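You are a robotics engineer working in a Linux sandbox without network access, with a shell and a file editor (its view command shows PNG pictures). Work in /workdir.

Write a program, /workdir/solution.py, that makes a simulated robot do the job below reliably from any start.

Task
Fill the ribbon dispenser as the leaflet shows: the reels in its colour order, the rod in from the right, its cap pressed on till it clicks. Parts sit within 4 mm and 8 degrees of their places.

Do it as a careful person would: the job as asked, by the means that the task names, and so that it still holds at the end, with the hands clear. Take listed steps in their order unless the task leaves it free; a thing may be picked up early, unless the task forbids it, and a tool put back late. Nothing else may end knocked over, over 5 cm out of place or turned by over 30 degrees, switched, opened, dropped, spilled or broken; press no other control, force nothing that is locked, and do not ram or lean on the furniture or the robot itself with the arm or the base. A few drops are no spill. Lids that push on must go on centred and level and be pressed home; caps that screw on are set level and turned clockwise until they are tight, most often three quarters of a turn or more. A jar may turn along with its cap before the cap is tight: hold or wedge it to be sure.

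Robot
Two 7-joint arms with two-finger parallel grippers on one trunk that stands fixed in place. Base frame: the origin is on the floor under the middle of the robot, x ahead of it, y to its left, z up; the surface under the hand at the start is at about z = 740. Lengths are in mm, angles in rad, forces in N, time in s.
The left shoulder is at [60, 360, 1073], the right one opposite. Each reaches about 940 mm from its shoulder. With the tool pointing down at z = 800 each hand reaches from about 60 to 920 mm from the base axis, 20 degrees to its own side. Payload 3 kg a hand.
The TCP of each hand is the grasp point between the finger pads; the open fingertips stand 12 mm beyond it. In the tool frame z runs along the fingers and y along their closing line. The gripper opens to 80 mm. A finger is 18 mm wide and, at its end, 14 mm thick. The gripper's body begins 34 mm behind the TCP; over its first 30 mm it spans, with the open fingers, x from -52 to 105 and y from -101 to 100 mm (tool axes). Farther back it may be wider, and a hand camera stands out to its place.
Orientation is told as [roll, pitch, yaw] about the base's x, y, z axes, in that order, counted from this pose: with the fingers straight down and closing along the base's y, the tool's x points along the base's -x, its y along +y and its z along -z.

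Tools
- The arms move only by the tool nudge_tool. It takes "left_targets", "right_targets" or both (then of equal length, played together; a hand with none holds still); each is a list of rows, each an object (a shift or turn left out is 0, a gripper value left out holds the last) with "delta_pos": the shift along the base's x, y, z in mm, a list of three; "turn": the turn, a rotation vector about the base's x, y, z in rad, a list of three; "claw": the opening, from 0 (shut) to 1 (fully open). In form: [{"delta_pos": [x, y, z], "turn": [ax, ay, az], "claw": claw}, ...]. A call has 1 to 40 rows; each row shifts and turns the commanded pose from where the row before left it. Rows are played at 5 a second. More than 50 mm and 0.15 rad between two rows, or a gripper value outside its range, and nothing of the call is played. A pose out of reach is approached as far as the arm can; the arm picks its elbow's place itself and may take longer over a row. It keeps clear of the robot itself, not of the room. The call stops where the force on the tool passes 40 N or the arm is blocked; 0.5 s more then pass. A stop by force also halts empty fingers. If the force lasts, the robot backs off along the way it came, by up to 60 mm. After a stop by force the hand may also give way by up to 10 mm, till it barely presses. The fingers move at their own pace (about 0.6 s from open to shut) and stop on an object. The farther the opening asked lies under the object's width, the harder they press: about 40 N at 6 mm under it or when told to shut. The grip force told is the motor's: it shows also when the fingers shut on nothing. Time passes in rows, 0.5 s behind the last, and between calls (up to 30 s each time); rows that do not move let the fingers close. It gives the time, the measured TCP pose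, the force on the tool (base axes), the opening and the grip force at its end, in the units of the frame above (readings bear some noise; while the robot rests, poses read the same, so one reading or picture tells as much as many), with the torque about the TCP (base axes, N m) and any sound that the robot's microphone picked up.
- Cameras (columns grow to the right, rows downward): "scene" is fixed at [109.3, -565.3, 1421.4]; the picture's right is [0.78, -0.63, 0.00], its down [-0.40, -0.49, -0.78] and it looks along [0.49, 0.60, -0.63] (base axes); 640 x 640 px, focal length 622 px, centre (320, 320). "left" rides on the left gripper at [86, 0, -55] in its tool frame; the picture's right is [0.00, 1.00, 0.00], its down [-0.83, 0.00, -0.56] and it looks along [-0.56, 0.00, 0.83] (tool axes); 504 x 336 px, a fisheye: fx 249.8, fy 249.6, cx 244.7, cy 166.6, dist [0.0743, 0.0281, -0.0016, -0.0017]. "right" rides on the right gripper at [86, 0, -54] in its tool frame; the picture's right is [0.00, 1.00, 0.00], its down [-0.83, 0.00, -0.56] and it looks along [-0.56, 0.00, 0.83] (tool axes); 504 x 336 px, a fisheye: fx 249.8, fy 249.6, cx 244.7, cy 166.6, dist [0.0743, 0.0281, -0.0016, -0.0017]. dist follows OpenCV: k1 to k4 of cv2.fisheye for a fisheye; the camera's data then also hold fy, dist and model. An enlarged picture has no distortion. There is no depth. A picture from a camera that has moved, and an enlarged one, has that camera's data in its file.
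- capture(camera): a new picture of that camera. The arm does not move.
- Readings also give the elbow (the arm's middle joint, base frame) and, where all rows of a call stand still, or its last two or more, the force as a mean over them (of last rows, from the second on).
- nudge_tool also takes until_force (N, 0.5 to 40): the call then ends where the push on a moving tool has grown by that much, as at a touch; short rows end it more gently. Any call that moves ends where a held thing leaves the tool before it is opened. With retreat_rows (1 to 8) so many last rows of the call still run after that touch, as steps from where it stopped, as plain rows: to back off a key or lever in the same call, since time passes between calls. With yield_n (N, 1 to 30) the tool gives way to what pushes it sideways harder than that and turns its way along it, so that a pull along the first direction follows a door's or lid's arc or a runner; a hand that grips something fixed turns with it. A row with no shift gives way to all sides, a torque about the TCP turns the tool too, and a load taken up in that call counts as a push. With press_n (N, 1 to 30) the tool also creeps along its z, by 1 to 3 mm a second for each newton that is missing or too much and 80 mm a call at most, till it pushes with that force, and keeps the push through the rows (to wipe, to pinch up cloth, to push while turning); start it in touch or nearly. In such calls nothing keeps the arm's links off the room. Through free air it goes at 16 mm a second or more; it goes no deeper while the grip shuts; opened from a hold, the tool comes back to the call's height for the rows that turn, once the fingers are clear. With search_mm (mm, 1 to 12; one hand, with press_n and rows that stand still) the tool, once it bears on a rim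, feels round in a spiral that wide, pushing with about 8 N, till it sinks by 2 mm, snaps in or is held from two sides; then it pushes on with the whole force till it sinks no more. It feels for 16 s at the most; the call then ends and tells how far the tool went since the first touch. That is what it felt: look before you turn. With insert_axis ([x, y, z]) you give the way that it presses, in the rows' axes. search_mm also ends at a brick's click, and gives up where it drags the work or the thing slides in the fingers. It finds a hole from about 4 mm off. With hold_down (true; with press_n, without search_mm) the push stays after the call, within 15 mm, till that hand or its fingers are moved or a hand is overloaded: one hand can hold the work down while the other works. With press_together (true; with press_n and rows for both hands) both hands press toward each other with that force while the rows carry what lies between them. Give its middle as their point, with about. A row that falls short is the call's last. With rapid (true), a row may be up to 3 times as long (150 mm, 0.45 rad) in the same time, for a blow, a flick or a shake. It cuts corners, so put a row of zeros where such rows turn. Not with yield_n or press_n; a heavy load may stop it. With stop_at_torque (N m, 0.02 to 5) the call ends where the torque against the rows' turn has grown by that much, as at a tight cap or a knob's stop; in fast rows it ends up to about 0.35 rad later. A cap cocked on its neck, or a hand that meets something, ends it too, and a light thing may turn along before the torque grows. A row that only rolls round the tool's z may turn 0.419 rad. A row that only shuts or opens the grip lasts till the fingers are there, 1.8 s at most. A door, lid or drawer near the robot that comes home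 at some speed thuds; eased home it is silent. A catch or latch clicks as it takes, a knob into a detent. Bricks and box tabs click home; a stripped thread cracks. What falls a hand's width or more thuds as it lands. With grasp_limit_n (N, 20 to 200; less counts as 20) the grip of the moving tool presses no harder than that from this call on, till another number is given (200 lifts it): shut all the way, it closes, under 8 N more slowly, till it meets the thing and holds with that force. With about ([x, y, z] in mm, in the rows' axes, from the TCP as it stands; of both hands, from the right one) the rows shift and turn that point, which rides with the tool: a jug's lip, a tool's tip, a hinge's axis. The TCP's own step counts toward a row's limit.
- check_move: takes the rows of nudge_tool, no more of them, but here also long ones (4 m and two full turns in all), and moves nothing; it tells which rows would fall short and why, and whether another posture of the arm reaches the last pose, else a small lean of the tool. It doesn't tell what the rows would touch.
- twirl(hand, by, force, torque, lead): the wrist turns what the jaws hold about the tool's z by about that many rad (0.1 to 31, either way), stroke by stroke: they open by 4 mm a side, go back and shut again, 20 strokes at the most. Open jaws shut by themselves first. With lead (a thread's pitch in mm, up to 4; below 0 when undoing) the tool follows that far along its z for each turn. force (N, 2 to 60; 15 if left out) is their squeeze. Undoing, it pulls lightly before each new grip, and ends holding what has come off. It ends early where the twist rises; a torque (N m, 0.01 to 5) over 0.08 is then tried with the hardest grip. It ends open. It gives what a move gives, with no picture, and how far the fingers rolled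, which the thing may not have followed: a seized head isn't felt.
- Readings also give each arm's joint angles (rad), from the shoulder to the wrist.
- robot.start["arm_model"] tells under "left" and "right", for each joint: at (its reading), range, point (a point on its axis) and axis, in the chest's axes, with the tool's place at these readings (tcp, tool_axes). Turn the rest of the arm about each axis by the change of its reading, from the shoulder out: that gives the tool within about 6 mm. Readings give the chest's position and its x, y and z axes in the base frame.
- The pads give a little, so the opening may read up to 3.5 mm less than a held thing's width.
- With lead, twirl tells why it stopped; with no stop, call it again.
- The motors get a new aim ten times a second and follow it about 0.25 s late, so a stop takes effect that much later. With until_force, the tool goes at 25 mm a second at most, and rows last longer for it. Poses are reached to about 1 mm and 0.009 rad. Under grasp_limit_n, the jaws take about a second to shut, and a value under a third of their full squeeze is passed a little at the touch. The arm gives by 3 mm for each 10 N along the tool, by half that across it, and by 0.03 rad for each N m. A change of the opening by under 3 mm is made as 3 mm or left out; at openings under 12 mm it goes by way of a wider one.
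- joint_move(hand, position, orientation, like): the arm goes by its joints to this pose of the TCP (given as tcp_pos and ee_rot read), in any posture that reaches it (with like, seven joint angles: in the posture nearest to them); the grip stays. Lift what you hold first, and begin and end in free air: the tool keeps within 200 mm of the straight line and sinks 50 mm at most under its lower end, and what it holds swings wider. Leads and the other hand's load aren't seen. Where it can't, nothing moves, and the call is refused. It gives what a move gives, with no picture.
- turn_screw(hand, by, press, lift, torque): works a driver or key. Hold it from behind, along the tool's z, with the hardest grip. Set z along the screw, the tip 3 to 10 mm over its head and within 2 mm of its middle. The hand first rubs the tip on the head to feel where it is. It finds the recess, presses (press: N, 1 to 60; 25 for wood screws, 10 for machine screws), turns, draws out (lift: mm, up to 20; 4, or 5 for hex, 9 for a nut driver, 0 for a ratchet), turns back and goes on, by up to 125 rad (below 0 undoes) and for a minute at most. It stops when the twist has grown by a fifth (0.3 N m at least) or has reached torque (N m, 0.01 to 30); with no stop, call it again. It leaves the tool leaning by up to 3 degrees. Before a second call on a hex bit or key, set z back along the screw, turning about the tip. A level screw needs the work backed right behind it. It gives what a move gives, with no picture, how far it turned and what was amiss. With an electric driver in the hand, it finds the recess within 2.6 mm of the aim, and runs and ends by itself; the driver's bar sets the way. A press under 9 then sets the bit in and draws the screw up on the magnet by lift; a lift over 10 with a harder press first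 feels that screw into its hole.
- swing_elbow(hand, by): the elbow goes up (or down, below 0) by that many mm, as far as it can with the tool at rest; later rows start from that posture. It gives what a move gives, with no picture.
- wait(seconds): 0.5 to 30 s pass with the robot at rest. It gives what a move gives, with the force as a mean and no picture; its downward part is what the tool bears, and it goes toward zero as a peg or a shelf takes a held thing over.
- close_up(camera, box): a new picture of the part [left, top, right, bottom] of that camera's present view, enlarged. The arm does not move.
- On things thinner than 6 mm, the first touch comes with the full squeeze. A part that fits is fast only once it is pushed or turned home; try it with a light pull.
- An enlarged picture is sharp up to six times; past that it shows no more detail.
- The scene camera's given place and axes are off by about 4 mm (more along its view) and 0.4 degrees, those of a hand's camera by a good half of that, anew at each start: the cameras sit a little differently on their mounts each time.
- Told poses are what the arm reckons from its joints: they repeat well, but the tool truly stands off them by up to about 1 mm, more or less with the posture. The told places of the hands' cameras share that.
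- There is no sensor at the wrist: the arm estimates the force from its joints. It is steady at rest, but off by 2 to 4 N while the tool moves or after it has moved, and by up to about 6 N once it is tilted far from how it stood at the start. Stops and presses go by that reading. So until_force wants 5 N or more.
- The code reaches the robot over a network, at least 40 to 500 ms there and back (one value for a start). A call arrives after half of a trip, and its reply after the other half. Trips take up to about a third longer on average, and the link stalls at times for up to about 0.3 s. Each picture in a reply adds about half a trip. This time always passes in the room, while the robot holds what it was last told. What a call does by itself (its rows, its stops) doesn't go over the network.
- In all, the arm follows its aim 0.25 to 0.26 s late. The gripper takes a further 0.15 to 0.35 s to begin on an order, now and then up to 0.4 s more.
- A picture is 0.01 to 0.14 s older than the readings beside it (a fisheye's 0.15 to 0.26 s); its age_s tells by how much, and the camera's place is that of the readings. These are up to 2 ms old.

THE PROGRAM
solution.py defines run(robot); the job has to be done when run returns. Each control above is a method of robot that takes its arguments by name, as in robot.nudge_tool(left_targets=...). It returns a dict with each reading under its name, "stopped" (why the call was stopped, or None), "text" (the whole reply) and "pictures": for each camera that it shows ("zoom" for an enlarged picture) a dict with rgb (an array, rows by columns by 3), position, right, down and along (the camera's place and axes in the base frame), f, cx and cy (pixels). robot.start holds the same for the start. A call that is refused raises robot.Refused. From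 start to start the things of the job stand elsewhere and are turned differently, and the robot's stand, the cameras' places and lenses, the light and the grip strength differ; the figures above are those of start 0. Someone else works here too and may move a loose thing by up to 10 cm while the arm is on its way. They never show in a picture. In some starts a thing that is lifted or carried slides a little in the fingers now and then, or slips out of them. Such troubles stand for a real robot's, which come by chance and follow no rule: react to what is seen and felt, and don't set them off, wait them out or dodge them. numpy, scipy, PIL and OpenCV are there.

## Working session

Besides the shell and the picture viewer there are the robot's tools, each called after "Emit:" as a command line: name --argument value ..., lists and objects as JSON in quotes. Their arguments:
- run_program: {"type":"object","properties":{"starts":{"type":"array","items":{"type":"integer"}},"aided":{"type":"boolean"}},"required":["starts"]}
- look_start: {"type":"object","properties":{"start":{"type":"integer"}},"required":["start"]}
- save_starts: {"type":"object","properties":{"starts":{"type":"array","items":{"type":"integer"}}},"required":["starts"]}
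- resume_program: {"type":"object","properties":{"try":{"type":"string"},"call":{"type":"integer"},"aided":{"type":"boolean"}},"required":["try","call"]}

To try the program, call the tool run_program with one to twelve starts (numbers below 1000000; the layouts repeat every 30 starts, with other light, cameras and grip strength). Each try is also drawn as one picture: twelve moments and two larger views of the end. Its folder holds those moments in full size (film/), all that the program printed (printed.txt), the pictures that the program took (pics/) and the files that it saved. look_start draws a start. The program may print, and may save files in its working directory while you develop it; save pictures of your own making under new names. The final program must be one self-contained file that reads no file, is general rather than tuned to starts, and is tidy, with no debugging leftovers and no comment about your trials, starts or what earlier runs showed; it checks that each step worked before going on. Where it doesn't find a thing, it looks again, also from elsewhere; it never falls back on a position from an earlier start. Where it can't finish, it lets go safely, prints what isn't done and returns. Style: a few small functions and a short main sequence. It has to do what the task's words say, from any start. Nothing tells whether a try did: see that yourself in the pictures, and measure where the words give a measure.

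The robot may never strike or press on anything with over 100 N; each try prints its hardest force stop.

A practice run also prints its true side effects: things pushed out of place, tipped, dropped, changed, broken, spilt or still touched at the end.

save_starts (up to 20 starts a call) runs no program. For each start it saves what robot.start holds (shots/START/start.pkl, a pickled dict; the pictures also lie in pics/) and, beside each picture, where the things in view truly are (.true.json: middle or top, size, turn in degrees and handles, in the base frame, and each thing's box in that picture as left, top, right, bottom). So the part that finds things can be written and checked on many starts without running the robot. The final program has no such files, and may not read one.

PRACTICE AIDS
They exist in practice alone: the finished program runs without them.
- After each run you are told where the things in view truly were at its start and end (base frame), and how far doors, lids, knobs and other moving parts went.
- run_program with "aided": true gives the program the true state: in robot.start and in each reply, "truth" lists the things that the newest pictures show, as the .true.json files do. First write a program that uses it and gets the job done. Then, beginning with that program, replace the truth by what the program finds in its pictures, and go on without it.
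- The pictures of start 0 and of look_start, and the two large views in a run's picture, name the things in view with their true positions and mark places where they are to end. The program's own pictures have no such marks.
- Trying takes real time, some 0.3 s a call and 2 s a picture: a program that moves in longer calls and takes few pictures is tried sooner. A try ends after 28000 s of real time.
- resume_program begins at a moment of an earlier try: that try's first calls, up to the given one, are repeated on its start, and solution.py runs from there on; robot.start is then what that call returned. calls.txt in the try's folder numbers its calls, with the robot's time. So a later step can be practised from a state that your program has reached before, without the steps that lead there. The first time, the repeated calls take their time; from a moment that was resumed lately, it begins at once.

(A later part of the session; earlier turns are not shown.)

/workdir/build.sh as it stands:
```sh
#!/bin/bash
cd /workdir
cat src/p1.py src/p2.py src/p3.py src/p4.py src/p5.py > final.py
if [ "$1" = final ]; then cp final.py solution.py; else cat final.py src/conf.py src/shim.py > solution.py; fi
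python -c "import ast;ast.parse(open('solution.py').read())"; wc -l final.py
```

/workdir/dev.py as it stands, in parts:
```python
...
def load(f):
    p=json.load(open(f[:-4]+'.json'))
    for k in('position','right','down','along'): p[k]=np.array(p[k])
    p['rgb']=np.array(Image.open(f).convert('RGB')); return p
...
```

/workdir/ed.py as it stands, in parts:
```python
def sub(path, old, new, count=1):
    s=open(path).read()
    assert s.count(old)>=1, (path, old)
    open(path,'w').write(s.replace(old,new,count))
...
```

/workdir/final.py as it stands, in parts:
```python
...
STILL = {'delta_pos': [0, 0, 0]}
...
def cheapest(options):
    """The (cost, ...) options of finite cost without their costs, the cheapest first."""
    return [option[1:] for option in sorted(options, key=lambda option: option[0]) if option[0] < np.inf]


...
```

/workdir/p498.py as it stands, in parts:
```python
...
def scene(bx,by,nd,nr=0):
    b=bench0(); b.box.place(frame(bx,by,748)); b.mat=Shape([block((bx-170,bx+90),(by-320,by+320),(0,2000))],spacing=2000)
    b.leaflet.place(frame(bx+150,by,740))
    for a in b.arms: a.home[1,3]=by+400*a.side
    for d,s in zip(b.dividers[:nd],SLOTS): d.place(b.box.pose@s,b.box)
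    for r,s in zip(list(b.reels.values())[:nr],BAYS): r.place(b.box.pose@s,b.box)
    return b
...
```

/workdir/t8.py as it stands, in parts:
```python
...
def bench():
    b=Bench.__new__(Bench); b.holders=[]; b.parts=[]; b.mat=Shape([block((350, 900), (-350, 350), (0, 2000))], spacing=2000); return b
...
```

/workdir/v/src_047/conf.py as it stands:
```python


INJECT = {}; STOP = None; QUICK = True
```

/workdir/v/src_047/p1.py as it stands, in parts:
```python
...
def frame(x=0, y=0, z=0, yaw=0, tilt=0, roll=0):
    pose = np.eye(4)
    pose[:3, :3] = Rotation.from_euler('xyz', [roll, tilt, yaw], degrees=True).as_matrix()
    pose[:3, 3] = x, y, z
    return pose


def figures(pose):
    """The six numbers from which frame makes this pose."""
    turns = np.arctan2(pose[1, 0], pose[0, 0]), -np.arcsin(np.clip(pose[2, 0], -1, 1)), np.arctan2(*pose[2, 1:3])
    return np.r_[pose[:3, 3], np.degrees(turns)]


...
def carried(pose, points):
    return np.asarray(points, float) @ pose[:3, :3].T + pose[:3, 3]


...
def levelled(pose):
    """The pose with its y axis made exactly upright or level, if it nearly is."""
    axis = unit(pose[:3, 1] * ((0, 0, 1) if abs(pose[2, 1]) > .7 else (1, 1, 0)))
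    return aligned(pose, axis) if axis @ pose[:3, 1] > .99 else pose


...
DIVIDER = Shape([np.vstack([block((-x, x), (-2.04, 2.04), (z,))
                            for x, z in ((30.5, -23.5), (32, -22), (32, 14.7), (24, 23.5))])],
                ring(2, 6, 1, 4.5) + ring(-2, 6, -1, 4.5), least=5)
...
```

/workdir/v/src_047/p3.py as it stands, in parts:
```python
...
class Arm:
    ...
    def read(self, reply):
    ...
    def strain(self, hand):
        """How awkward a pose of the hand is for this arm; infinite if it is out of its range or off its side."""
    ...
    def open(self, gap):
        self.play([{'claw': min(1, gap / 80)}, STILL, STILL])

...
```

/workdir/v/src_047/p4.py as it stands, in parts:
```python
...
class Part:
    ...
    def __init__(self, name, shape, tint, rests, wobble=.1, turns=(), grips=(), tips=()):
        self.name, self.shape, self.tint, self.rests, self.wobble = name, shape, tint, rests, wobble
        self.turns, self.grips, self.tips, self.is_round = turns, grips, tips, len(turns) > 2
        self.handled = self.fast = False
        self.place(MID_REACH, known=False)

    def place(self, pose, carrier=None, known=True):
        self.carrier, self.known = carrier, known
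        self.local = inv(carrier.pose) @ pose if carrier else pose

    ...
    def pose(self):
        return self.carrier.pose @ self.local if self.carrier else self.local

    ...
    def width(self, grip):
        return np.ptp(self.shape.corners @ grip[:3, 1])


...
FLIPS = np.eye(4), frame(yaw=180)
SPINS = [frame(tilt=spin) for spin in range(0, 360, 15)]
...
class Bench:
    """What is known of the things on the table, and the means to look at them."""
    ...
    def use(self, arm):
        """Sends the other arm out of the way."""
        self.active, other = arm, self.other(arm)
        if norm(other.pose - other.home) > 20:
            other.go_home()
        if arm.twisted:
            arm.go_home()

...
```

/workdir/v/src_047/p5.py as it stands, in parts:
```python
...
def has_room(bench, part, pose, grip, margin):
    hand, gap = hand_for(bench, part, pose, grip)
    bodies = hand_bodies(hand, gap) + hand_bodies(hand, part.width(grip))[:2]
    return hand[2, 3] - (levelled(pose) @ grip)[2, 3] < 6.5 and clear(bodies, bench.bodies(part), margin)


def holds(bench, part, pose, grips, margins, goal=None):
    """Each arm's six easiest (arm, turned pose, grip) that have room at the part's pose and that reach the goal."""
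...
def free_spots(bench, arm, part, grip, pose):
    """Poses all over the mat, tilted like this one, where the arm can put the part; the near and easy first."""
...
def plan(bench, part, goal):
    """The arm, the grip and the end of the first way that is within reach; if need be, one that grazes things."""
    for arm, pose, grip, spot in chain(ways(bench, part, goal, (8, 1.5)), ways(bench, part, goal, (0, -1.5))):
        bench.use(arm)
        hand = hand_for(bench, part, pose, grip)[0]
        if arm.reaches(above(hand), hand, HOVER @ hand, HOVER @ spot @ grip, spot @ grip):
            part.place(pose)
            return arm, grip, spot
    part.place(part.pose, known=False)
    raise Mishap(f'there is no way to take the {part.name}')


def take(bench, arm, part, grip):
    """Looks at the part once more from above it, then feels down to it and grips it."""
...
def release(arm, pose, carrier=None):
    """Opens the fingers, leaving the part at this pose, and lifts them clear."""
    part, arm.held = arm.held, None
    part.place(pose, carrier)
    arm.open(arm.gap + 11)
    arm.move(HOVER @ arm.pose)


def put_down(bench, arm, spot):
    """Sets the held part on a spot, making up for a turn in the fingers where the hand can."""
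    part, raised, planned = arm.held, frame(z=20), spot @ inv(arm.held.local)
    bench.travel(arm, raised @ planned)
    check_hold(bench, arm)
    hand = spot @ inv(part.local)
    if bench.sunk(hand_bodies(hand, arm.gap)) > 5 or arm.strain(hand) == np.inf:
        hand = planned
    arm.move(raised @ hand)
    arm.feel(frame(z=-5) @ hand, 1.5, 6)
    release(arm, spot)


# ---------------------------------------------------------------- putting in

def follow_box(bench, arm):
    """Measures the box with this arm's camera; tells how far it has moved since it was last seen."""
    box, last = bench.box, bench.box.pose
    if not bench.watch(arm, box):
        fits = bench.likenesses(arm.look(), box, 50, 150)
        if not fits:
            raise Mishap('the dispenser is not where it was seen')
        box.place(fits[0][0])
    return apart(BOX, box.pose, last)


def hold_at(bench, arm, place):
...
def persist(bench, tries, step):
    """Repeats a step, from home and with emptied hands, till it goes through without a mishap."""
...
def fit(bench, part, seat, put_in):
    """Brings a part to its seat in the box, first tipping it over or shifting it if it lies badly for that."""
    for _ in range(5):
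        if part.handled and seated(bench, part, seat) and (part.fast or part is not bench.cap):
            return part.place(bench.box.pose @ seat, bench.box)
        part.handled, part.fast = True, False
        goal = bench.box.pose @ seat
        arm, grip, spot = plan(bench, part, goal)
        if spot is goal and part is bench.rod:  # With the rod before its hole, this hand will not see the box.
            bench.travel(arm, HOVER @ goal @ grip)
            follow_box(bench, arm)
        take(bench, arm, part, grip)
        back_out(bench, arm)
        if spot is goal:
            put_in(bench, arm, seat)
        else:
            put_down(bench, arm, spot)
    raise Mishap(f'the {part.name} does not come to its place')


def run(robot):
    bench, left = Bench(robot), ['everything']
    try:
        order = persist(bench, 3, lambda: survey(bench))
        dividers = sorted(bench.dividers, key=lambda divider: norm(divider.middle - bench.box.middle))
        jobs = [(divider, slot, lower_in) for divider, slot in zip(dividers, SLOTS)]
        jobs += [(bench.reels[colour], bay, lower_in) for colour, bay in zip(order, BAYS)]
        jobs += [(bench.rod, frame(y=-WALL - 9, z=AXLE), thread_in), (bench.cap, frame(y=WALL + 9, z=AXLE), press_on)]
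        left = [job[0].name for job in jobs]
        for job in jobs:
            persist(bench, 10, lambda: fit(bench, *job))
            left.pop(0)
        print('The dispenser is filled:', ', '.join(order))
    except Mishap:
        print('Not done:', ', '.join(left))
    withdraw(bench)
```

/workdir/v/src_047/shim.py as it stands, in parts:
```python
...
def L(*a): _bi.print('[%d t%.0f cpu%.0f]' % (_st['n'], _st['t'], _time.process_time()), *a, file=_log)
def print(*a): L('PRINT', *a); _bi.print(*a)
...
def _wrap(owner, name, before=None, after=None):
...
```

```bash
cd /workdir && cat src/shim.py | head -140; cat > p498b.py <<'E'
import sys
sys.argv=sys.argv[:1]
exec(open('p498.py').read().split("if __name__")[0])
local=pickle.load(open('v/l498.pkl','rb')); print(local.round(2))
local[:3,3]=(-12,-1,21)
b=scene(510,-25,1); d=b.dividers[1]; d.place(b.box.pose@local,b.box)
print('corners',carried(local,DIVIDER.corners).round(0)[::2])
def pinches(self,depths,offs):
    for axis, spin, flip, depth, off in product((frame(), frame(yaw=90), frame(roll=90)), SPINS, FLIPS, depths, offs):
        x, y, z = carried(inv(axis @ spin), self.shape.points).T
        reached = z > z.max() - depth
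        x0=x[reached].mean()+off
        grip = axis @ spin @ frame(x0, 0, z.max() + 12 - depth) @ flip
        padded = reached & (abs(x - x0) < 8) & (z < z.max() + 18 - depth)
        if padded.any() and min(y[padded].max(), -y[padded].min()) > self.width(grip) / 2 - .5 < 36:
            yield grip,depth,off
rows=[]
for g,dep,off in pinches(d,(33,24,16,12,8,5),(0,-5,5,-10,10)):
    t=levelled(d.pose)
    s=min(a.strain(t@g) for a in b.arms)
    if s<np.inf and has_room(b,d,t,g,-8):
        m=max([m for m in (-8,-6,-4,-3,-2,-1.5,0,1.5,8) if has_room(b,d,t,g,m)]+[-99]); rows.append((m,dep,off,round(d.width(g)),figures(inv(b.box.pose)@t@g)))
for r in sorted(rows,key=lambda r:-r[0])[:24]: print(r)
E
time python3 p498b.py
```

```text
# ======================= dev shim
import sys as _sys, time as _time, os as _os, pickle as _pk, builtins as _bi, traceback as _tb
np.set_printoptions(precision=1, suppress=True, linewidth=250)
_log = open('log.txt', 'w', buffering=1); _st = dict(t=0, truth=[], n=0, pic=0, bench=None); _t0 = _time.time()
def L(*a): _bi.print('[%d t%.0f cpu%.0f]' % (_st['n'], _st['t'], _time.process_time()), *a, file=_log)
def print(*a): L('PRINT', *a); _bi.print(*a)
_moves = []; _rng = np.random.default_rng(int(_time.time() * 1e6) % 2**31)
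class _R:
    def __init__(s, r): s.r = r; s.start = r.start; s.Refused = r.Refused
    def __getattr__(s, k):
        def f(**kw):
            b = _st['bench']
            if k == 'nudge_tool' and b and _st.get('travel'):
                for arm in b.arms:
                    p = arm.held; key = arm.name + '_targets'
                    if p and key in kw and not getattr(p, 'dropped', 0) and len(kw[key]) > 5 and _rng.random() < INJECT.get(p.name.split()[-1] + ('' if p.name[-4:] != 'reel' or arm.gap < 30 else 'flat'), 0):
                        p.dropped = 1; rows = kw[key]; i = _rng.integers(0, len(rows) - 3)
                        r = s.r.nudge_tool(**{key: rows[:i] + [dict(rows[i], claw=min(1, (arm.gap + 8) / 80))] + rows[i + 1:i + 3]}); _st['n'] += 1
                        L('INJECT', p.name, 'row', i, 'of', len(rows), 'hand in box frame', carried(inv(b.box.pose), r[arm.name + '_tcp_pos']), [l for l in r['text'].split('\n') if 'heard' in l])
                        kw = {key: [{'claw': 0}] + 4 * [STILL]}
            r = getattr(s.r, k)(**kw); _st['n'] += 1; _st['t'] = r.get('t', _st['t'])
            for h in ('left', 'right'):
                if k == 'nudge_tool' and h + '_targets' in kw: _moves.append((_st['n'], h, kw[h + '_targets'], r[h + '_tcp_pos'], r[h + '_ee_rot'], r['stopped'], 'until_force' in kw, r[h + '_contact_force'], r[h + '_finger_gap'], r[h + '_elbow'], r[h + '_joint angles']))
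            if k == 'joint_move': L('untwist', kw['hand'], [m[10] for m in _moves if m[1] == kw['hand']][-1], r[kw['hand'] + '_joint angles'], r['stopped'])
            if INJECT.get('deaf'): r['text'] = r['text'].replace('snap', 'xxx').replace('click', 'xxx')
            if r.get('truth'): _st['truth'] = r['truth']
            if k in ('capture', 'close_up'): _st['pic'] = _st['n']
            x = [l for l in r['text'].split('\n') if any(w in l for w in ('heard', 'stopped', 'reach', 'short')) and 'every row is in reach' not in l]
            if x: L(k, [a for a in kw if 'targets' in a], ' | '.join(y[:110] for y in x), *[(h, r.get(h + '_tcp_pos'), r.get(h + '_contact_force'), r.get(h + '_finger_gap')) for h in ('left', 'right') if h + '_targets' in kw])
            return r
        return f
_NM = {BOX: 'ribbon dispenser', LEAFLET: 'ribbon dispenser leaflet', ROD: 'wooden rod', CAP: 'end cap', DIVIDER: 'divider', REEL: 'ribbon reel'}
def _err(shape, pose):
    c = carried(pose, shape.middle); T = [t for t in _st['truth'] if t['name'] == _NM[shape]]
    if not T: return ''
    t = min(T, key=lambda t: norm(c - t['centre'])); return 'err %s (y%s t%s)' % (c - t['centre'], t['yaw'], t['tilt'])
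_fits = []; _refine = refine; _saved = []
def refine(view, shape, tint, pose, spread, bodies=(), axes=np.eye(3)):
    p, q = _refine(view, shape, tint, pose, spread, bodies, axes); _fits.append((view, shape, tint, pose, p, q, spread, list(bodies), axes)); return p, q
def _report(tag):
    if not _fits: return
    view, shape, tint, p0, p, q, spread, bodies, axes = max(_fits, key=lambda f: f[5]); n = getattr(view, 'n', 0)
    L(tag, 'pic', n, _NM[shape].split()[-1], tint, 'q', ' '.join('%.2f' % f[5] for f in _fits[:1] + sorted(_fits[1:], key=lambda f: -f[5])[:3]), 'at', figures(p), 'moved %.1f' % apart(shape, p, p0), _err(shape, p))
    names = {id(v): k for k, v in globals().items() if isinstance(v, Shape)}; names.update({id(f): 'FINGERS[%d]' % k for k, f in enumerate(FINGERS)})
    _saved.append(dict(tag=tag, n=n, shape=names[id(shape)], tint=tint, p0=_fits[0][3], p=p, q=q, spread=_fits[0][6], axes=axes, mount=inv(view.told) @ view.camera, grey=view.grey0,
                       bodies=[(names[id(a)], b) for a, b in bodies], hand=[(names[id(a)], b) for a, b in view.bodies], truth=_st['truth']))
    _fits.clear()
_look = Arm.look
def _look2(s, *a):
    _report('fit'); v = _look(s, *a); v.n = _st['pic']; v.grey0 = s.grey; return v
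Arm.look = _look2
def _wrap(owner, name, before=None, after=None):
    f = owner[name] if isinstance(owner, dict) else getattr(owner, name)
    def g(*a, **k):
        if before: before(*a)
        try: r = f(*a, **k)
        except Mishap as m:
            _report(name); L('MISHAP in', name, m); raise
        if after: after(r, *a)
        return r
    owner.__setitem__(name, g) if isinstance(owner, dict) else setattr(owner, name, g)
G = globals()
_wrap(Bench, 'watch', after=lambda r, b, arm, part: _report('watch ' + arm.name + (' ok' if r else ' FAIL')))
_wrap(Bench, 'likenesses', after=lambda r, b, v, part, *a: (_report('search') if len(a) < 2 or a[1] > 30 else None))
_wrap(Bench, 'find_fallen', after=lambda r, b, part: (_fits.clear(), L('FALLEN', r, figures(inv(b.box.pose) @ part.pose), _err(part.shape, part.pose))))
_tumbles = tumbles; _cases = []
def tumbles(views, bodies, mat, shape, tint, near):
    names = {id(v): k for k, v in globals().items() if isinstance(v, Shape)}; names.update({id(f): 'FINGERS[%d]' % k for k, f in enumerate(FINGERS)})
    _cases.append(dict(views=[dict(n=v.n, mount=inv(v.told) @ v.camera, grey=v.grey0, hand=[(names[id(a)], b) for a, b in v.bodies]) for v in views], bodies=[(names[id(a)], b) for a, b in bodies], shape=names[id(shape)], tint=tint, near=near, mat=mat.corners, truth=_st['truth']))
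    _pk.dump(_cases, open('cases.pkl', 'wb'))
    return _tumbles(views, bodies, mat, shape, tint, near)
_wrap(Bench, 'locate', before=lambda b, part, *a: L('locate', part.name))
_wrap(Bench, '__init__', after=lambda r, b, *a: _st.update(bench=b))
_wrap(G, 'check_hold', after=lambda r, b, arm: (_report('hold'), L('  grip', figures(inv(arm.held.local)), 'gap', arm.gap)))
_wrap(G, 'calibrate', after=lambda r, b, arm: (_report('fit'), L('mount', arm.name, figures(arm.mount), 'grey', arm.grey, 'box', figures(b.box.pose))))
_wrap(G, 'read_order', after=lambda r, b: L('order', r))
_wrap(G, 'mat_in', after=lambda r, v: L('mat', r.corners[::2, :2].tolist()))
def _names():
    names = {id(v): k for k, v in globals().items() if isinstance(v, Shape)}; return names
_states = []
def _state(b, part, goal):
    _states.append(dict(n=_st['n'], parts=[(p.pose, p.known, p.carrier is b.box) for p in b.parts], part=b.parts.index(part), goal=goal, mat=b.mat.corners,
        holders=[(_names()[id(a)], p) for a, p in b.holders], arms=[(a.pose, a.home, a.gap) for a in b.arms]))
    _pk.dump(_states, open('states.pkl', 'wb'))
_wrap(G, 'plan', before=_state, after=lambda r, b, part, goal: L('PLAN', part.name, r[0].name, 'hand', figures(hand_for(b, part, part.pose, r[1])[0]), 'to', figures(r[2] @ r[1]), 'final' if r[2] is goal else 'regrasp', 'w %.0f' % part.width(r[1])))
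_wrap(G, 'take', after=lambda r, b, arm, part, grip: L('took', part.name, 'gap', arm.gap, figures(arm.pose)))
_wrap(G, 'release', before=lambda arm, *a: (_report('fit'), L('release', figures(arm.pose), 'F', arm.force)))
_wrap(G, 'fit', after=lambda r, b, part, seat, f: L('SEATED', part.name, figures(part.local), 'apart %.1f' % apart(part.shape, part.local, seat)))
_wrap(G, 'squeeze', after=lambda r, b, step: L('squeeze', step, *[(a.pose[:3, 3], a.force) for a in b.arms]))
_wrap(Arm, 'aim', after=lambda r, arm, hand, point=(0, 0, 0): L('  aim', carried(arm.pose, point) - carried(hand, point), figures(inv(hand) @ arm.pose)[3:]))
_wrap(Arm, 'feel', after=lambda r, arm, hand, *a: L('  feel left %.1f' % r, (arm.pose - hand)[:3, 3], 'F', arm.force))
_travel = Bench.travel
def _travel2(*a):
    _st['travel'] = 1
    try: return _travel(*a)
    finally: _st['travel'] = 0
Bench.travel = _travel2
_fit0 = fit
def fit(bench, part, *a):
    if STOP and STOP in part.name: raise KeyboardInterrupt
    try: return _fit0(bench, part, *a)
    except Mishap as m:
        if 'cannot be found' in str(m) and QUICK: raise KeyboardInterrupt
        raise
_wrap(G, 'watch_rod', after=lambda r, *a: _report('rod'))
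def _resume(robot):
    import re
    name, k = RESUME; st = _pk.load(open(f'/workdir/runs/{name}/states.pkl', 'rb'))[k]
    robot.start = dict(robot.start, pictures={h: robot.capture(camera=h)['pictures'][h] for h in ('left', 'right')})
    b = Bench(robot)
    for p, (pose, known, inbox) in zip(b.parts, st['parts']): p.place(pose, b.box if inbox else None, known)
    b.mat = Shape([st['mat']], spacing=2000); b.holders = [(eval(a), p) for a, p in st['holders']]
    text = open(f'/workdir/runs/{name}/log.txt').read()
    for a, (pose, home, gap) in zip(b.arms, st['arms']):
        m = re.search(r'mount %s \[(.*?)\] grey \[(.*?)\]' % a.name, text)
        a.home, a.mount, a.grey = home, frame(*map(float, m[1].split())), np.array(m[2].split(), float)
    b.active = max(b.arms, key=lambda a: norm(a.pose - a.home))
    part = b.parts[st['part']]; part.handled = True
    step = {b.rod: thread_in, b.cap: press_on}.get(part, lower_in); seat = inv(b.box.pose) @ st['goal']
    if INJECT.get('lost'): part.place(HOVER @ st['goal'], known=False)
    persist(b, 2, lambda: fit(b, part, seat, step))
_run = _resume if globals().get('RESUME') else run
def run(robot):
    try: _run(_R(robot))
    except KeyboardInterrupt: pass
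    except BaseException:
        L(_tb.format_exc()); raise
    finally:
        L('END real %.0f' % (_time.time() - _t0)); _pk.dump(_moves, open('moves.pkl', 'wb')); _pk.dump(_saved, open('fits.pkl', 'wb'))
[[ 0.92  0.38 -0.11 -7.9 ]
 [-0.12  0.   -0.99  2.62]
 [-0.38  0.92  0.05 13.63]
 [ 0.    0.    0.    1.  ]]
corners [[-38.  26.  30.]
 [ 18.  19.   6.]
 [-40.  25.  30.]
 [ 19.  17.   6.]
 [-44. -12.  32.]
 [ 15. -19.   8.]
 [-37. -21.  29.]
 [  7. -27.  11.]]
(-4, 8, -10, 64, array([-7.15,  8.74, 29.63, 89.52, 16.67, 23.29]))
(-4, 5, -5, 64, array([-5.88, 18.51, 29.57, 89.52, 16.67, 23.29]))
(-4, 5, -10, 64, array([-5.92, 13.72, 31.01, 89.52, 16.67, 23.29]))
(-4, 8, -10, 64, array([ -7.15,   8.74,  29.63, -90.48, -16.67, -23.29]))
(-4, 5, -5, 64, array([ -5.88,  18.51,  29.57, -90.48, -16.67, -23.29]))
(-4, 5, -10, 64, array([ -5.92,  13.72,  31.01, -90.48, -16.67, -23.29]))
(-4, 8, -10, 64, array([ -6.09,  15.41,  30.08, -83.67, -30.32, -26.03]))
(-4, 5, -10, 64, array([ -5.  ,  17.55,  32.03, -83.67, -30.32, -26.03]))
(-4, 33, 0, 47, array([-15.85,  -0.76,  17.22,  -5.98,  -7.7 ,  -2.85]))
(-6, 12, 10, 47, array([-20.4 ,   0.22,  26.67,  -7.52,  22.26,  -3.06]))
(-6, 8, -10, 47, array([-0.52, -2.19, 22.79, -7.52, 22.26, -3.06]))
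(-6, 5, -10, 47, array([ 0.63, -2.18, 25.57, -7.52, 22.26, -3.06]))
(-6, 24, 5, 47, array([-17.16,  -0.48,  19.9 ,  -6.73,   7.28,  -2.85]))
(-6, 33, 5, 47, array([-20.78,  -0.24,  16.55,  -5.98,  -7.7 ,  -2.85]))
(-6, 24, -5, 47, array([-20.98,   0.23,  25.59,  -5.98,  -7.7 ,  -2.85]))
(-6, 24, -10, 47, array([-16.05,  -0.29,  26.26,  -5.98,  -7.7 ,  -2.85]))
(-6, 12, 5, 47, array([-42.96,   3.13,  34.68,  -5.98,  -7.7 ,  -2.85]))
(-6, 5, 0, 47, array([-41.45,   3.33,  41.94,  -5.98,  -7.7 ,  -2.85]))
(-6, 33, -10, 47, array([-13.88,  -0.67,  23.53,  -5.18, -22.68,  -3.07]))
(-6, 12, 5, 47, array([-44.64,   3.25,  33.3 ,  -5.18, -22.68,  -3.07]))
(-6, 8, 0, 47, array([-42.17,   3.24,  38.66,  -5.18, -22.68,  -3.07]))
(-6, 12, 0, 47, array([-41.05,   2.92,  34.64,  -4.18, -37.66,  -3.57]))
(-6, 12, 5, 47, array([-45.  ,   3.21,  31.59,  -4.18, -37.66,  -3.57]))
(-6, 8, 0, 47, array([-43.72,   3.36,  37.6 ,  -4.18, -37.66,  -3.57]))
real	0m1.706s
user	0m1.803s
sys	0m0.068s
```

```bash
cd /workdir && cat > e48.py <<'E'
from ed import sub
sub('src/p4.py',"self.handled = self.fast = False","self.handled = self.fast = self.done = False")
sub('src/p5.py','''            part.place(pose)
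            return arm, grip, spot
    part.place(part.pose, known=False)
''','''            part.place(pose)
            return arm, grip, spot
    if part in bench.dividers and part.carrier:
        make_room(bench, part)
    part.place(part.pose, known=False)
''')
sub('src/p5.py','''    release(arm, spot)


''','''    release(arm, spot)


def make_room(bench, fallen):
    """Takes the seated divider that is nearest to a fallen one out of the box again."""
    for part in sorted((part for part in bench.dividers if part.done), key=lambda part: norm(part.middle - fallen.middle)):
        for arm, pose, grip in holds(bench, part, part.pose, part.grips, (1.5, -1.5)):
            for spot in free_spots(bench, arm, part, grip, pose):
                bench.use(arm)
                part.done = False
                part.place(pose, bench.box)
                take(bench, arm, part, grip)
                return put_down(bench, arm, spot)


''')
sub('src/p5.py','''            return part.place(bench.box.pose @ seat, bench.box)
''','''            part.done = True
            return part.place(bench.box.pose @ seat, bench.box)
''')
sub('src/p5.py',"bench, left = Bench(robot), ['everything']","bench = Bench(robot)")
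sub('src/p5.py','''        left = [job[0].name for job in jobs]
        for job in jobs:
            persist(bench, 10, lambda: fit(bench, *job))
            left.pop(0)
''','''        while left := [job for job in jobs if not job[0].done]:
            persist(bench, 10, lambda: fit(bench, *left[0]))
''')
sub('src/p5.py',"print('Not done:', ', '.join(left))","print('Not put in:', ', '.join(part.name for part in bench.parts[2:] if not part.done))")
sub('src/shim.py','''                    if p and key in kw and not getattr(p, 'dropped', 0) and len''','''                    if p and key in kw and not getattr(p, 'dropped', 0) and p.name.split()[-1] == INJECT.get('overbox'):
                        c = carried(inv(b.box.pose), p.middle); rows = kw[key]; mv = [j for j, q in enumerate(rows) if q['delta_pos'][0] > 5]
                        if abs(c[0] + 85) < 15 and abs(c[1]) < 60 and c[2] > 70 and len(mv) > 3 and any(d.done for d in b.dividers):
                            p.dropped = 1; i = mv[-1 - _rng.integers(0, 4)]; frac = _rng.random()
                            r = s.r.nudge_tool(**{key: rows[:i] + [{'delta_pos': [frac * v for v in rows[i]['delta_pos']]}, STILL, {'claw': min(1, (arm.gap + 8) / 80)}, STILL]}); _st['n'] += 1
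                            L('INJECT', p.name, 'row', i, 'of', len(rows), 'hand in box frame', carried(inv(b.box.pose), r[arm.name + '_tcp_pos']))
                            kw = {key: [{'claw': 0}] + 4 * [STILL]}
                    if p and key in kw and not getattr(p, 'dropped', 0) and len''')
sub('src/shim.py',"_wrap(G, 'squeeze'","_wrap(G, 'make_room', before=lambda b, p: L('MAKEROOM', figures(p.local)))\n_wrap(G, 'squeeze'")
open('src/conf.py','w').write("\n\nINJECT = {'overbox': 'divider'}; STOP = 'reel'; QUICK = True\n")
E
python3 e48.py && ./build.sh && python3 --version && awk 'length>120' final.py
```

```text
1285 final.py
Python 3.13.15
    for part in sorted((part for part in bench.dividers if part.done), key=lambda part: norm(part.middle - fallen.middle)):
```

```bash
cd /workdir && cat > e49.py <<'E'
from ed import sub
sub('src/p5.py','''    for part in sorted((part for part in bench.dividers if part.done), key=lambda part: norm(part.middle - fallen.middle)):
''','''    for part, in cheapest((norm(part.middle - fallen.middle), part) for part in bench.dividers if part.done):
''')
E
python3 e49.py && ./build.sh && awk 'length>120' final.py
```

```text
1285 final.py
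```

Emit:
run_program --starts '[0,3,6,9,12,18,21,27]' --aided true

```text
start 0: the program ran to its end; ended at 637 s after 374 calls; force stops 0; side effects: none; picture: runs/048_start0/film.png
truly, at the start (base frame, mm): divider middle [535.0, 255.0, 771.0], turned -90.0 degrees; divider middle [535.0, 213.0, 771.0], turned -90.0 degrees; divider middle [535.0, 171.0, 771.0], turned -90.0 degrees; divider middle [535.0, 129.0, 771.0], turned -90.0 degrees; ribbon reel middle [741.0, -283.0, 758.0], turned 152.0 degrees; ribbon reel middle [745.0, 142.0, 758.0], turned 136.0 degrees; ribbon reel middle [635.0, 235.0, 758.0], turned -90.0 degrees; ribbon reel middle [713.0, -182.0, 758.0], turned -3.0 degrees; ribbon reel middle [742.0, 267.0, 758.0], turned -56.0 degrees; wooden rod middle [535.0, -223.0, 764.0], turned -85.0 degrees; end cap middle [615.0, -134.0, 757.0], turned 65.0 degrees; ribbon dispenser middle [660.0, -25.0, 775.0], turned -90.0 degrees; ribbon dispenser board middle [620.0, -25.0, 752.0], turned -90.0 degrees; ribbon dispenser leaflet middle [935.0, 20.0, 873.0], turned -89.0 degrees
truly, at the end (base frame, mm): divider middle [535.0, 255.0, 771.0], turned -90.0 degrees; divider middle [535.0, 213.0, 771.0], turned -90.0 degrees; divider middle [655.0, -24.0, 767.0], turned 180.0 degrees; divider middle [600.0, 80.0, 771.0], turned -90.0 degrees; ribbon reel middle [741.0, -283.0, 758.0], turned 152.0 degrees; ribbon reel middle [745.0, 142.0, 758.0], turned 136.0 degrees; ribbon reel middle [635.0, 235.0, 758.0], turned -90.0 degrees; ribbon reel middle [713.0, -182.0, 758.0], turned -3.0 degrees; ribbon reel middle [742.0, 267.0, 758.0], turned -56.0 degrees; wooden rod middle [535.0, -223.0, 764.0], turned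 -84.0 degrees; end cap middle [615.0, -134.0, 757.0], turned 65.0 degrees
Mishap: the divider slipped from the fingers
Mishap: there is no way to take the divider
Mishap: the right hand fell short
Mishap: the right hand fell short
Mishap: the right hand fell short
Mishap: the right hand fell short
Mishap: the right hand fell short
Mishap: the right hand fell short
Mishap: the right hand fell short
Mishap: the right hand fell short
Not put in: divider, divider, divider, divider, red reel, yellow reel, green reel, blue reel, pink reel, rod, cap

start 3: the program ran to its end; ended at 719 s after 385 calls; force stops 0; side effects: none; picture: runs/048_start3/film.png
truly, at the start (base frame, mm): divider middle [585.0, 255.0, 771.0], turned -90.0 degrees; divider middle [585.0, 213.0, 771.0], turned -90.0 degrees; divider middle [585.0, 171.0, 771.0], turned -90.0 degrees; divider middle [585.0, 129.0, 771.0], turned -90.0 degrees; ribbon reel middle [785.0, -295.0, 758.0], turned -90.0 degrees; ribbon reel middle [754.0, 155.0, 758.0], turned 103.0 degrees; ribbon reel middle [701.0, 332.0, 757.0], turned -95.0 degrees; ribbon reel middle [756.0, -187.0, 758.0], turned -122.0 degrees; ribbon reel middle [815.0, 278.0, 758.0], turned 95.0 degrees; wooden rod middle [585.0, -223.0, 764.0], turned -86.0 degrees; end cap middle [552.0, 52.0, 757.0], turned 130.0 degrees; ribbon dispenser middle [710.0, -25.0, 775.0], turned -90.0 degrees; ribbon dispenser board middle [670.0, -25.0, 752.0], turned -90.0 degrees
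truly, at the end (base frame, mm): divider middle [710.0, -67.0, 777.0], turned -90.0 degrees; divider middle [711.0, -39.0, 777.0], turned 90.0 degrees; divider middle [710.0, -12.0, 777.0], turned -90.0 degrees; divider middle [711.0, 15.0, 777.0], turned -90.0 degrees; ribbon reel middle [785.0, -295.0, 758.0], turned -90.0 degrees; ribbon reel middle [754.0, 155.0, 758.0], turned 103.0 degrees; ribbon reel middle [701.0, 332.0, 757.0], turned -95.0 degrees; ribbon reel middle [756.0, -187.0, 758.0], turned -122.0 degrees; ribbon reel middle [815.0, 278.0, 758.0], turned 95.0 degrees; wooden rod middle [585.0, -223.0, 764.0], turned -84.0 degrees; end cap middle [552.0, 52.0, 757.0], turned 130.0 degrees; ribbon dispenser middle [710.0, -26.0, 775.0], turned -90.0 degrees; ribbon dispenser board middle [670.0, -25.0, 752.0], turned -90.0 degrees; ribbon dispenser leaflet middle [993.0, -6.0, 873.0], turned -98.0 degrees
Mishap: the divider slipped from the fingers
Mishap: the divider slipped from the fingers
Mishap: the divider slipped from the fingers

start 6: the program ran to its end; ended at 756 s after 388 calls; force stops 0; side effects: none; picture: runs/048_start6/film.png
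truly, at the start (base frame, mm): divider middle [435.0, 155.0, 771.0], turned -90.0 degrees; divider middle [435.0, 113.0, 771.0], turned -90.0 degrees; divider middle [435.0, 71.0, 771.0], turned -90.0 degrees; divider middle [435.0, 29.0, 771.0], turned -90.0 degrees; ribbon reel middle [635.0, -395.0, 758.0], turned -90.0 degrees; ribbon reel middle [619.0, 10.0, 758.0], turned 104.0 degrees; ribbon reel middle [537.0, 48.0, 758.0], turned 163.0 degrees; ribbon reel middle [618.0, -313.0, 758.0], turned -22.0 degrees; ribbon reel middle [665.0, 199.0, 758.0], turned -141.0 degrees; wooden rod middle [435.0, -323.0, 764.0], turned -86.0 degrees; end cap middle [393.0, -104.0, 757.0], turned 144.0 degrees; ribbon dispenser middle [560.0, -125.0, 775.0], turned -90.0 degrees; ribbon dispenser board middle [520.0, -125.0, 752.0], turned -90.0 degrees; ribbon dispenser leaflet middle [807.0, -195.0, 873.0], turned -86.0 degrees
truly, at the end (base frame, mm): divider middle [560.0, -166.0, 777.0], turned -90.0 degrees; divider middle [560.0, -139.0, 777.0], turned -90.0 degrees; divider middle [560.0, -111.0, 777.0], turned -90.0 degrees; divider middle [560.0, -83.0, 777.0], turned -90.0 degrees; ribbon reel middle [635.0, -395.0, 758.0], turned -90.0 degrees; ribbon reel middle [619.0, 10.0, 758.0], turned 104.0 degrees; ribbon reel middle [537.0, 48.0, 758.0], turned 163.0 degrees; ribbon reel middle [618.0, -313.0, 758.0], turned -22.0 degrees; ribbon reel middle [665.0, 199.0, 758.0], turned -141.0 degrees; wooden rod middle [435.0, -323.0, 764.0], turned -84.0 degrees; end cap middle [393.0, -104.0, 757.0], turned 144.0 degrees; ribbon dispenser middle [560.0, -125.0, 775.0], turned -90.0 degrees; ribbon dispenser board middle [520.0, -125.0, 752.0], turned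 -90.0 degrees; ribbon dispenser leaflet middle [807.0, -195.0, 873.0], turned -86.0 degrees
Mishap: the divider slipped from the fingers
Mishap: the divider slipped from the fingers
Mishap: the divider slipped from the fingers

start 9: the program ran to its end; ended at 794 s after 396 calls; force stops 0; side effects: none; picture: runs/048_start9/film.png
truly, at the start (base frame, mm): divider middle [485.0, 205.0, 771.0], turned -90.0 degrees; divider middle [485.0, 163.0, 771.0], turned -90.0 degrees; divider middle [485.0, 121.0, 771.0], turned -90.0 degrees; divider middle [485.0, 79.0, 771.0], turned -90.0 degrees; ribbon reel middle [830.0, -340.0, 750.0], turned -66.0 degrees; ribbon reel middle [703.0, 68.0, 758.0], turned 85.0 degrees; ribbon reel middle [570.0, 252.0, 758.0], turned -122.0 degrees; ribbon reel middle [659.0, -199.0, 758.0], turned 68.0 degrees; ribbon reel middle [732.0, 253.0, 756.0], turned 29.0 degrees; wooden rod middle [485.0, -273.0, 764.0], turned -87.0 degrees; end cap middle [501.0, -17.0, 757.0], turned -80.0 degrees; ribbon dispenser middle [610.0, -75.0, 775.0], turned -90.0 degrees; ribbon dispenser board middle [570.0, -75.0, 752.0], turned -90.0 degrees; ribbon dispenser leaflet middle [891.0, -50.0, 873.0], turned -101.0 degrees
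truly, at the end (base frame, mm): divider middle [485.0, 205.0, 771.0], turned -90.0 degrees; divider middle [485.0, 163.0, 771.0], turned -90.0 degrees; divider middle [606.0, -105.0, 767.0], turned -180.0 degrees; divider middle [521.0, -60.0, 771.0], turned -90.0 degrees; ribbon reel middle [830.0, -340.0, 750.0], turned -66.0 degrees; ribbon reel middle [703.0, 68.0, 758.0], turned 85.0 degrees; ribbon reel middle [570.0, 252.0, 758.0], turned -122.0 degrees; ribbon reel middle [659.0, -199.0, 758.0], turned 68.0 degrees; ribbon reel middle [732.0, 253.0, 756.0], turned 29.0 degrees; wooden rod middle [485.0, -273.0, 764.0], turned -86.0 degrees; end cap middle [501.0, -17.0, 757.0], turned -80.0 degrees
Mishap: the divider slipped from the fingers
Mishap: there is no way to take the divider
Mishap: there is no way to take the divider
Mishap: there is no way to take the divider
Mishap: there is no way to take the divider
Mishap: there is no way to take the divider
Mishap: there is no way to take the divider
Mishap: there is no way to take the divider
Mishap: there is no way to take the divider
Mishap: there is no way to take the divider
Not put in: divider, divider, divider, divider, red reel, yellow reel, green reel, blue reel, pink reel, rod, cap

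start 12: the program ran to its end; ended at 1234 s after 596 calls; force stops 0; side effects: none; picture: runs/048_start12/film.png
truly, at the start (base frame, mm): divider middle [485.0, 255.0, 771.0], turned -90.0 degrees; divider middle [485.0, 213.0, 771.0], turned -90.0 degrees; divider middle [485.0, 171.0, 771.0], turned -90.0 degrees; divider middle [485.0, 129.0, 771.0], turned -90.0 degrees; ribbon reel middle [685.0, -295.0, 758.0], turned -90.0 degrees; ribbon reel middle [669.0, 105.0, 758.0], turned 125.0 degrees; ribbon reel middle [649.0, 336.0, 756.0], turned -133.0 degrees; ribbon reel middle [685.0, -195.0, 758.0], turned -90.0 degrees; ribbon reel middle [675.0, 245.0, 758.0], turned -90.0 degrees; wooden rod middle [485.0, -223.0, 764.0], turned -85.0 degrees; end cap middle [409.0, 81.0, 753.0], turned -137.0 degrees; ribbon dispenser middle [610.0, -25.0, 775.0], turned -90.0 degrees; ribbon dispenser board middle [570.0, -25.0, 752.0], turned -90.0 degrees; ribbon dispenser leaflet middle [886.0, 21.0, 873.0], turned -87.0 degrees
truly, at the end (base frame, mm): divider middle [485.0, 255.0, 771.0], turned -90.0 degrees; divider middle [468.0, -38.0, 771.0], turned -91.0 degrees; divider middle [610.0, -11.0, 777.0], turned 90.0 degrees; divider middle [610.0, 16.0, 777.0], turned -90.0 degrees; ribbon reel middle [685.0, -295.0, 758.0], turned -90.0 degrees; ribbon reel middle [669.0, 105.0, 758.0], turned 126.0 degrees; ribbon reel middle [649.0, 336.0, 756.0], turned -133.0 degrees; ribbon reel middle [685.0, -195.0, 758.0], turned -90.0 degrees; ribbon reel middle [675.0, 245.0, 758.0], turned -90.0 degrees; wooden rod middle [485.0, -223.0, 764.0], turned -84.0 degrees; end cap middle [409.0, 81.0, 753.0], turned -137.0 degrees
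Mishap: the divider slipped from the fingers
Mishap: the divider slipped from the fingers
Mishap: there is no way to take the divider
Mishap: the divider has moved
Mishap: the divider has moved
Mishap: the divider has moved
Mishap: there is no way to take the divider
Mishap: there is no way to take the divider
Mishap: the divider has moved
Mishap: the divider has moved
Mishap: the divider has moved
Not put in: divider, divider, red reel, yellow reel, green reel, blue reel, pink reel, rod, cap

start 18: the program ran to its end; ended at 1749 s after 1018 calls; force stops 0; side effects: none; picture: runs/048_start18/film.png
truly, at the start (base frame, mm): divider middle [385.0, 255.0, 771.0], turned -90.0 degrees; divider middle [385.0, 213.0, 771.0], turned -90.0 degrees; divider middle [385.0, 171.0, 771.0], turned -90.0 degrees; divider middle [385.0, 129.0, 771.0], turned -90.0 degrees; ribbon reel middle [572.0, -277.0, 758.0], turned -84.0 degrees; ribbon reel middle [579.0, 128.0, 758.0], turned 101.0 degrees; ribbon reel middle [485.0, 235.0, 758.0], turned -90.0 degrees; ribbon reel middle [537.0, -156.0, 758.0], turned -39.0 degrees; ribbon reel middle [600.0, 322.0, 758.0], turned -28.0 degrees; wooden rod middle [385.0, -223.0, 764.0], turned -86.0 degrees; end cap middle [397.0, 92.0, 757.0], turned 119.0 degrees; ribbon dispenser middle [510.0, -25.0, 775.0], turned -90.0 degrees; ribbon dispenser board middle [470.0, -25.0, 752.0], turned -90.0 degrees; ribbon dispenser leaflet middle [746.0, -13.0, 873.0], turned -92.0 degrees
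truly, at the end (base frame, mm): divider middle [385.0, 255.0, 771.0], turned -90.0 degrees; divider middle [385.0, 213.0, 771.0], turned -90.0 degrees; divider middle [381.0, -18.0, 771.0], turned -89.0 degrees; divider middle [510.0, 17.0, 777.0], turned -90.0 degrees; ribbon reel middle [572.0, -277.0, 758.0], turned -84.0 degrees; ribbon reel middle [579.0, 128.0, 758.0], turned 101.0 degrees; ribbon reel middle [485.0, 235.0, 758.0], turned -90.0 degrees; ribbon reel middle [537.0, -156.0, 758.0], turned -40.0 degrees; ribbon reel middle [600.0, 322.0, 758.0], turned -28.0 degrees; wooden rod middle [385.0, -223.0, 764.0], turned -85.0 degrees; end cap middle [397.0, 92.0, 757.0], turned 119.0 degrees
Mishap: the divider slipped from the fingers
Mishap: the divider does not come to its place
Mishap: the divider does not come to its place
Mishap: the divider does not come to its place
Mishap: the divider does not come to its place
Mishap: the divider does not come to its place
Mishap: the divider does not come to its place
Mishap: the divider does not come to its place
Mishap: the divider does not come to its place
Mishap: the divider does not come to its place
Not put in: divider, divider, divider, red reel, yellow reel, green reel, blue reel, pink reel, rod, cap

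start 21: the program ran to its end; ended at 1072 s after 523 calls; force stops 0; side effects: none; picture: runs/048_start21/film.png
truly, at the start (base frame, mm): divider middle [485.0, 205.0, 771.0], turned -90.0 degrees; divider middle [485.0, 163.0, 771.0], turned -90.0 degrees; divider middle [485.0, 121.0, 771.0], turned -90.0 degrees; divider middle [485.0, 79.0, 771.0], turned -90.0 degrees; ribbon reel middle [741.0, -342.0, 755.0], turned 160.0 degrees; ribbon reel middle [688.0, 69.0, 758.0], turned 78.0 degrees; ribbon reel middle [596.0, 284.0, 756.0], turned -92.0 degrees; ribbon reel middle [639.0, -262.0, 758.0], turned -117.0 degrees; ribbon reel middle [675.0, 195.0, 758.0], turned -90.0 degrees; wooden rod middle [485.0, -273.0, 764.0], turned -86.0 degrees; end cap middle [448.0, -36.0, 757.0], turned -90.0 degrees; ribbon dispenser middle [610.0, -75.0, 775.0], turned -90.0 degrees; ribbon dispenser board middle [570.0, -75.0, 752.0], turned -90.0 degrees; ribbon dispenser leaflet middle [866.0, -61.0, 873.0], turned -94.0 degrees
truly, at the end (base frame, mm): divider middle [610.0, -115.0, 777.0], turned -89.0 degrees; divider middle [610.0, -87.0, 777.0], turned -89.0 degrees; divider middle [610.0, -60.0, 777.0], turned -89.0 degrees; divider middle [609.0, -32.0, 777.0], turned -89.0 degrees; ribbon reel middle [741.0, -342.0, 755.0], turned 160.0 degrees; ribbon reel middle [688.0, 69.0, 758.0], turned 78.0 degrees; ribbon reel middle [596.0, 284.0, 756.0], turned -92.0 degrees; ribbon reel middle [639.0, -262.0, 758.0], turned -117.0 degrees; ribbon reel middle [675.0, 195.0, 758.0], turned -90.0 degrees; wooden rod middle [485.0, -273.0, 764.0], turned -85.0 degrees; end cap middle [448.0, -35.0, 757.0], turned -88.0 degrees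; ribbon dispenser middle [610.0, -74.0, 775.0], turned -89.0 degrees; ribbon dispenser board middle [570.0, -75.0, 752.0], turned -90.0 degrees; ribbon dispenser leaflet middle [866.0, -61.0, 873.0], turned -94.0 degrees
Mishap: the divider slipped from the fingers
Mishap: the divider slipped from the fingers
Mishap: the divider does not come to its place
Mishap: the divider slipped from the fingers
Mishap: the fingers missed the divider

start 27: the program ran to its end; ended at 2100 s after 1191 calls; force stops 0; side effects: none; picture: runs/048_start27/film.png
truly, at the start (base frame, mm): divider middle [435.0, 355.0, 771.0], turned -90.0 degrees; divider middle [435.0, 313.0, 771.0], turned -90.0 degrees; divider middle [435.0, 271.0, 771.0], turned -90.0 degrees; divider middle [435.0, 229.0, 771.0], turned -90.0 degrees; ribbon reel middle [685.0, -188.0, 755.0], turned 179.0 degrees; ribbon reel middle [630.0, 207.0, 758.0], turned 47.0 degrees; ribbon reel middle [535.0, 335.0, 758.0], turned -90.0 degrees; ribbon reel middle [613.0, -90.0, 758.0], turned -11.0 degrees; ribbon reel middle [622.0, 364.0, 758.0], turned -150.0 degrees; wooden rod middle [435.0, -123.0, 764.0], turned -86.0 degrees; end cap middle [490.0, -32.0, 757.0], turned 53.0 degrees; ribbon dispenser middle [560.0, 75.0, 775.0], turned -90.0 degrees; ribbon dispenser board middle [520.0, 75.0, 752.0], turned -90.0 degrees; ribbon dispenser leaflet middle [818.0, 201.0, 873.0], turned -97.0 degrees
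truly, at the end (base frame, mm): divider middle [435.0, 355.0, 771.0], turned -90.0 degrees; divider middle [435.0, 313.0, 771.0], turned -90.0 degrees; divider middle [560.0, 89.0, 777.0], turned -90.0 degrees; divider middle [419.0, 119.0, 771.0], turned -86.0 degrees; ribbon reel middle [685.0, -188.0, 755.0], turned 179.0 degrees; ribbon reel middle [630.0, 207.0, 758.0], turned 47.0 degrees; ribbon reel middle [535.0, 335.0, 758.0], turned -90.0 degrees; ribbon reel middle [613.0, -90.0, 758.0], turned -11.0 degrees; ribbon reel middle [622.0, 364.0, 758.0], turned -150.0 degrees; wooden rod middle [435.0, -123.0, 764.0], turned -85.0 degrees; end cap middle [490.0, -32.0, 757.0], turned 53.0 degrees; ribbon dispenser leaflet middle [818.0, 201.0, 873.0], turned -97.0 degrees
Mishap: the divider slipped from the fingers
Mishap: there is no way to take the divider
Mishap: the divider slipped from the fingers
Mishap: the divider does not come to its place
Mishap: the divider does not come to its place
Mishap: the divider does not come to its place
Mishap: the divider does not come to its place
Mishap: the divider slipped from the fingers
Mishap: the divider does not come to its place
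Mishap: the divider does not come to its place
Mishap: the divider does not come to its place
Mishap: the divider does not come to its place
Not put in: divider, divider, divider, red reel, yellow reel, green reel, blue reel, pink reel, rod, cap
```

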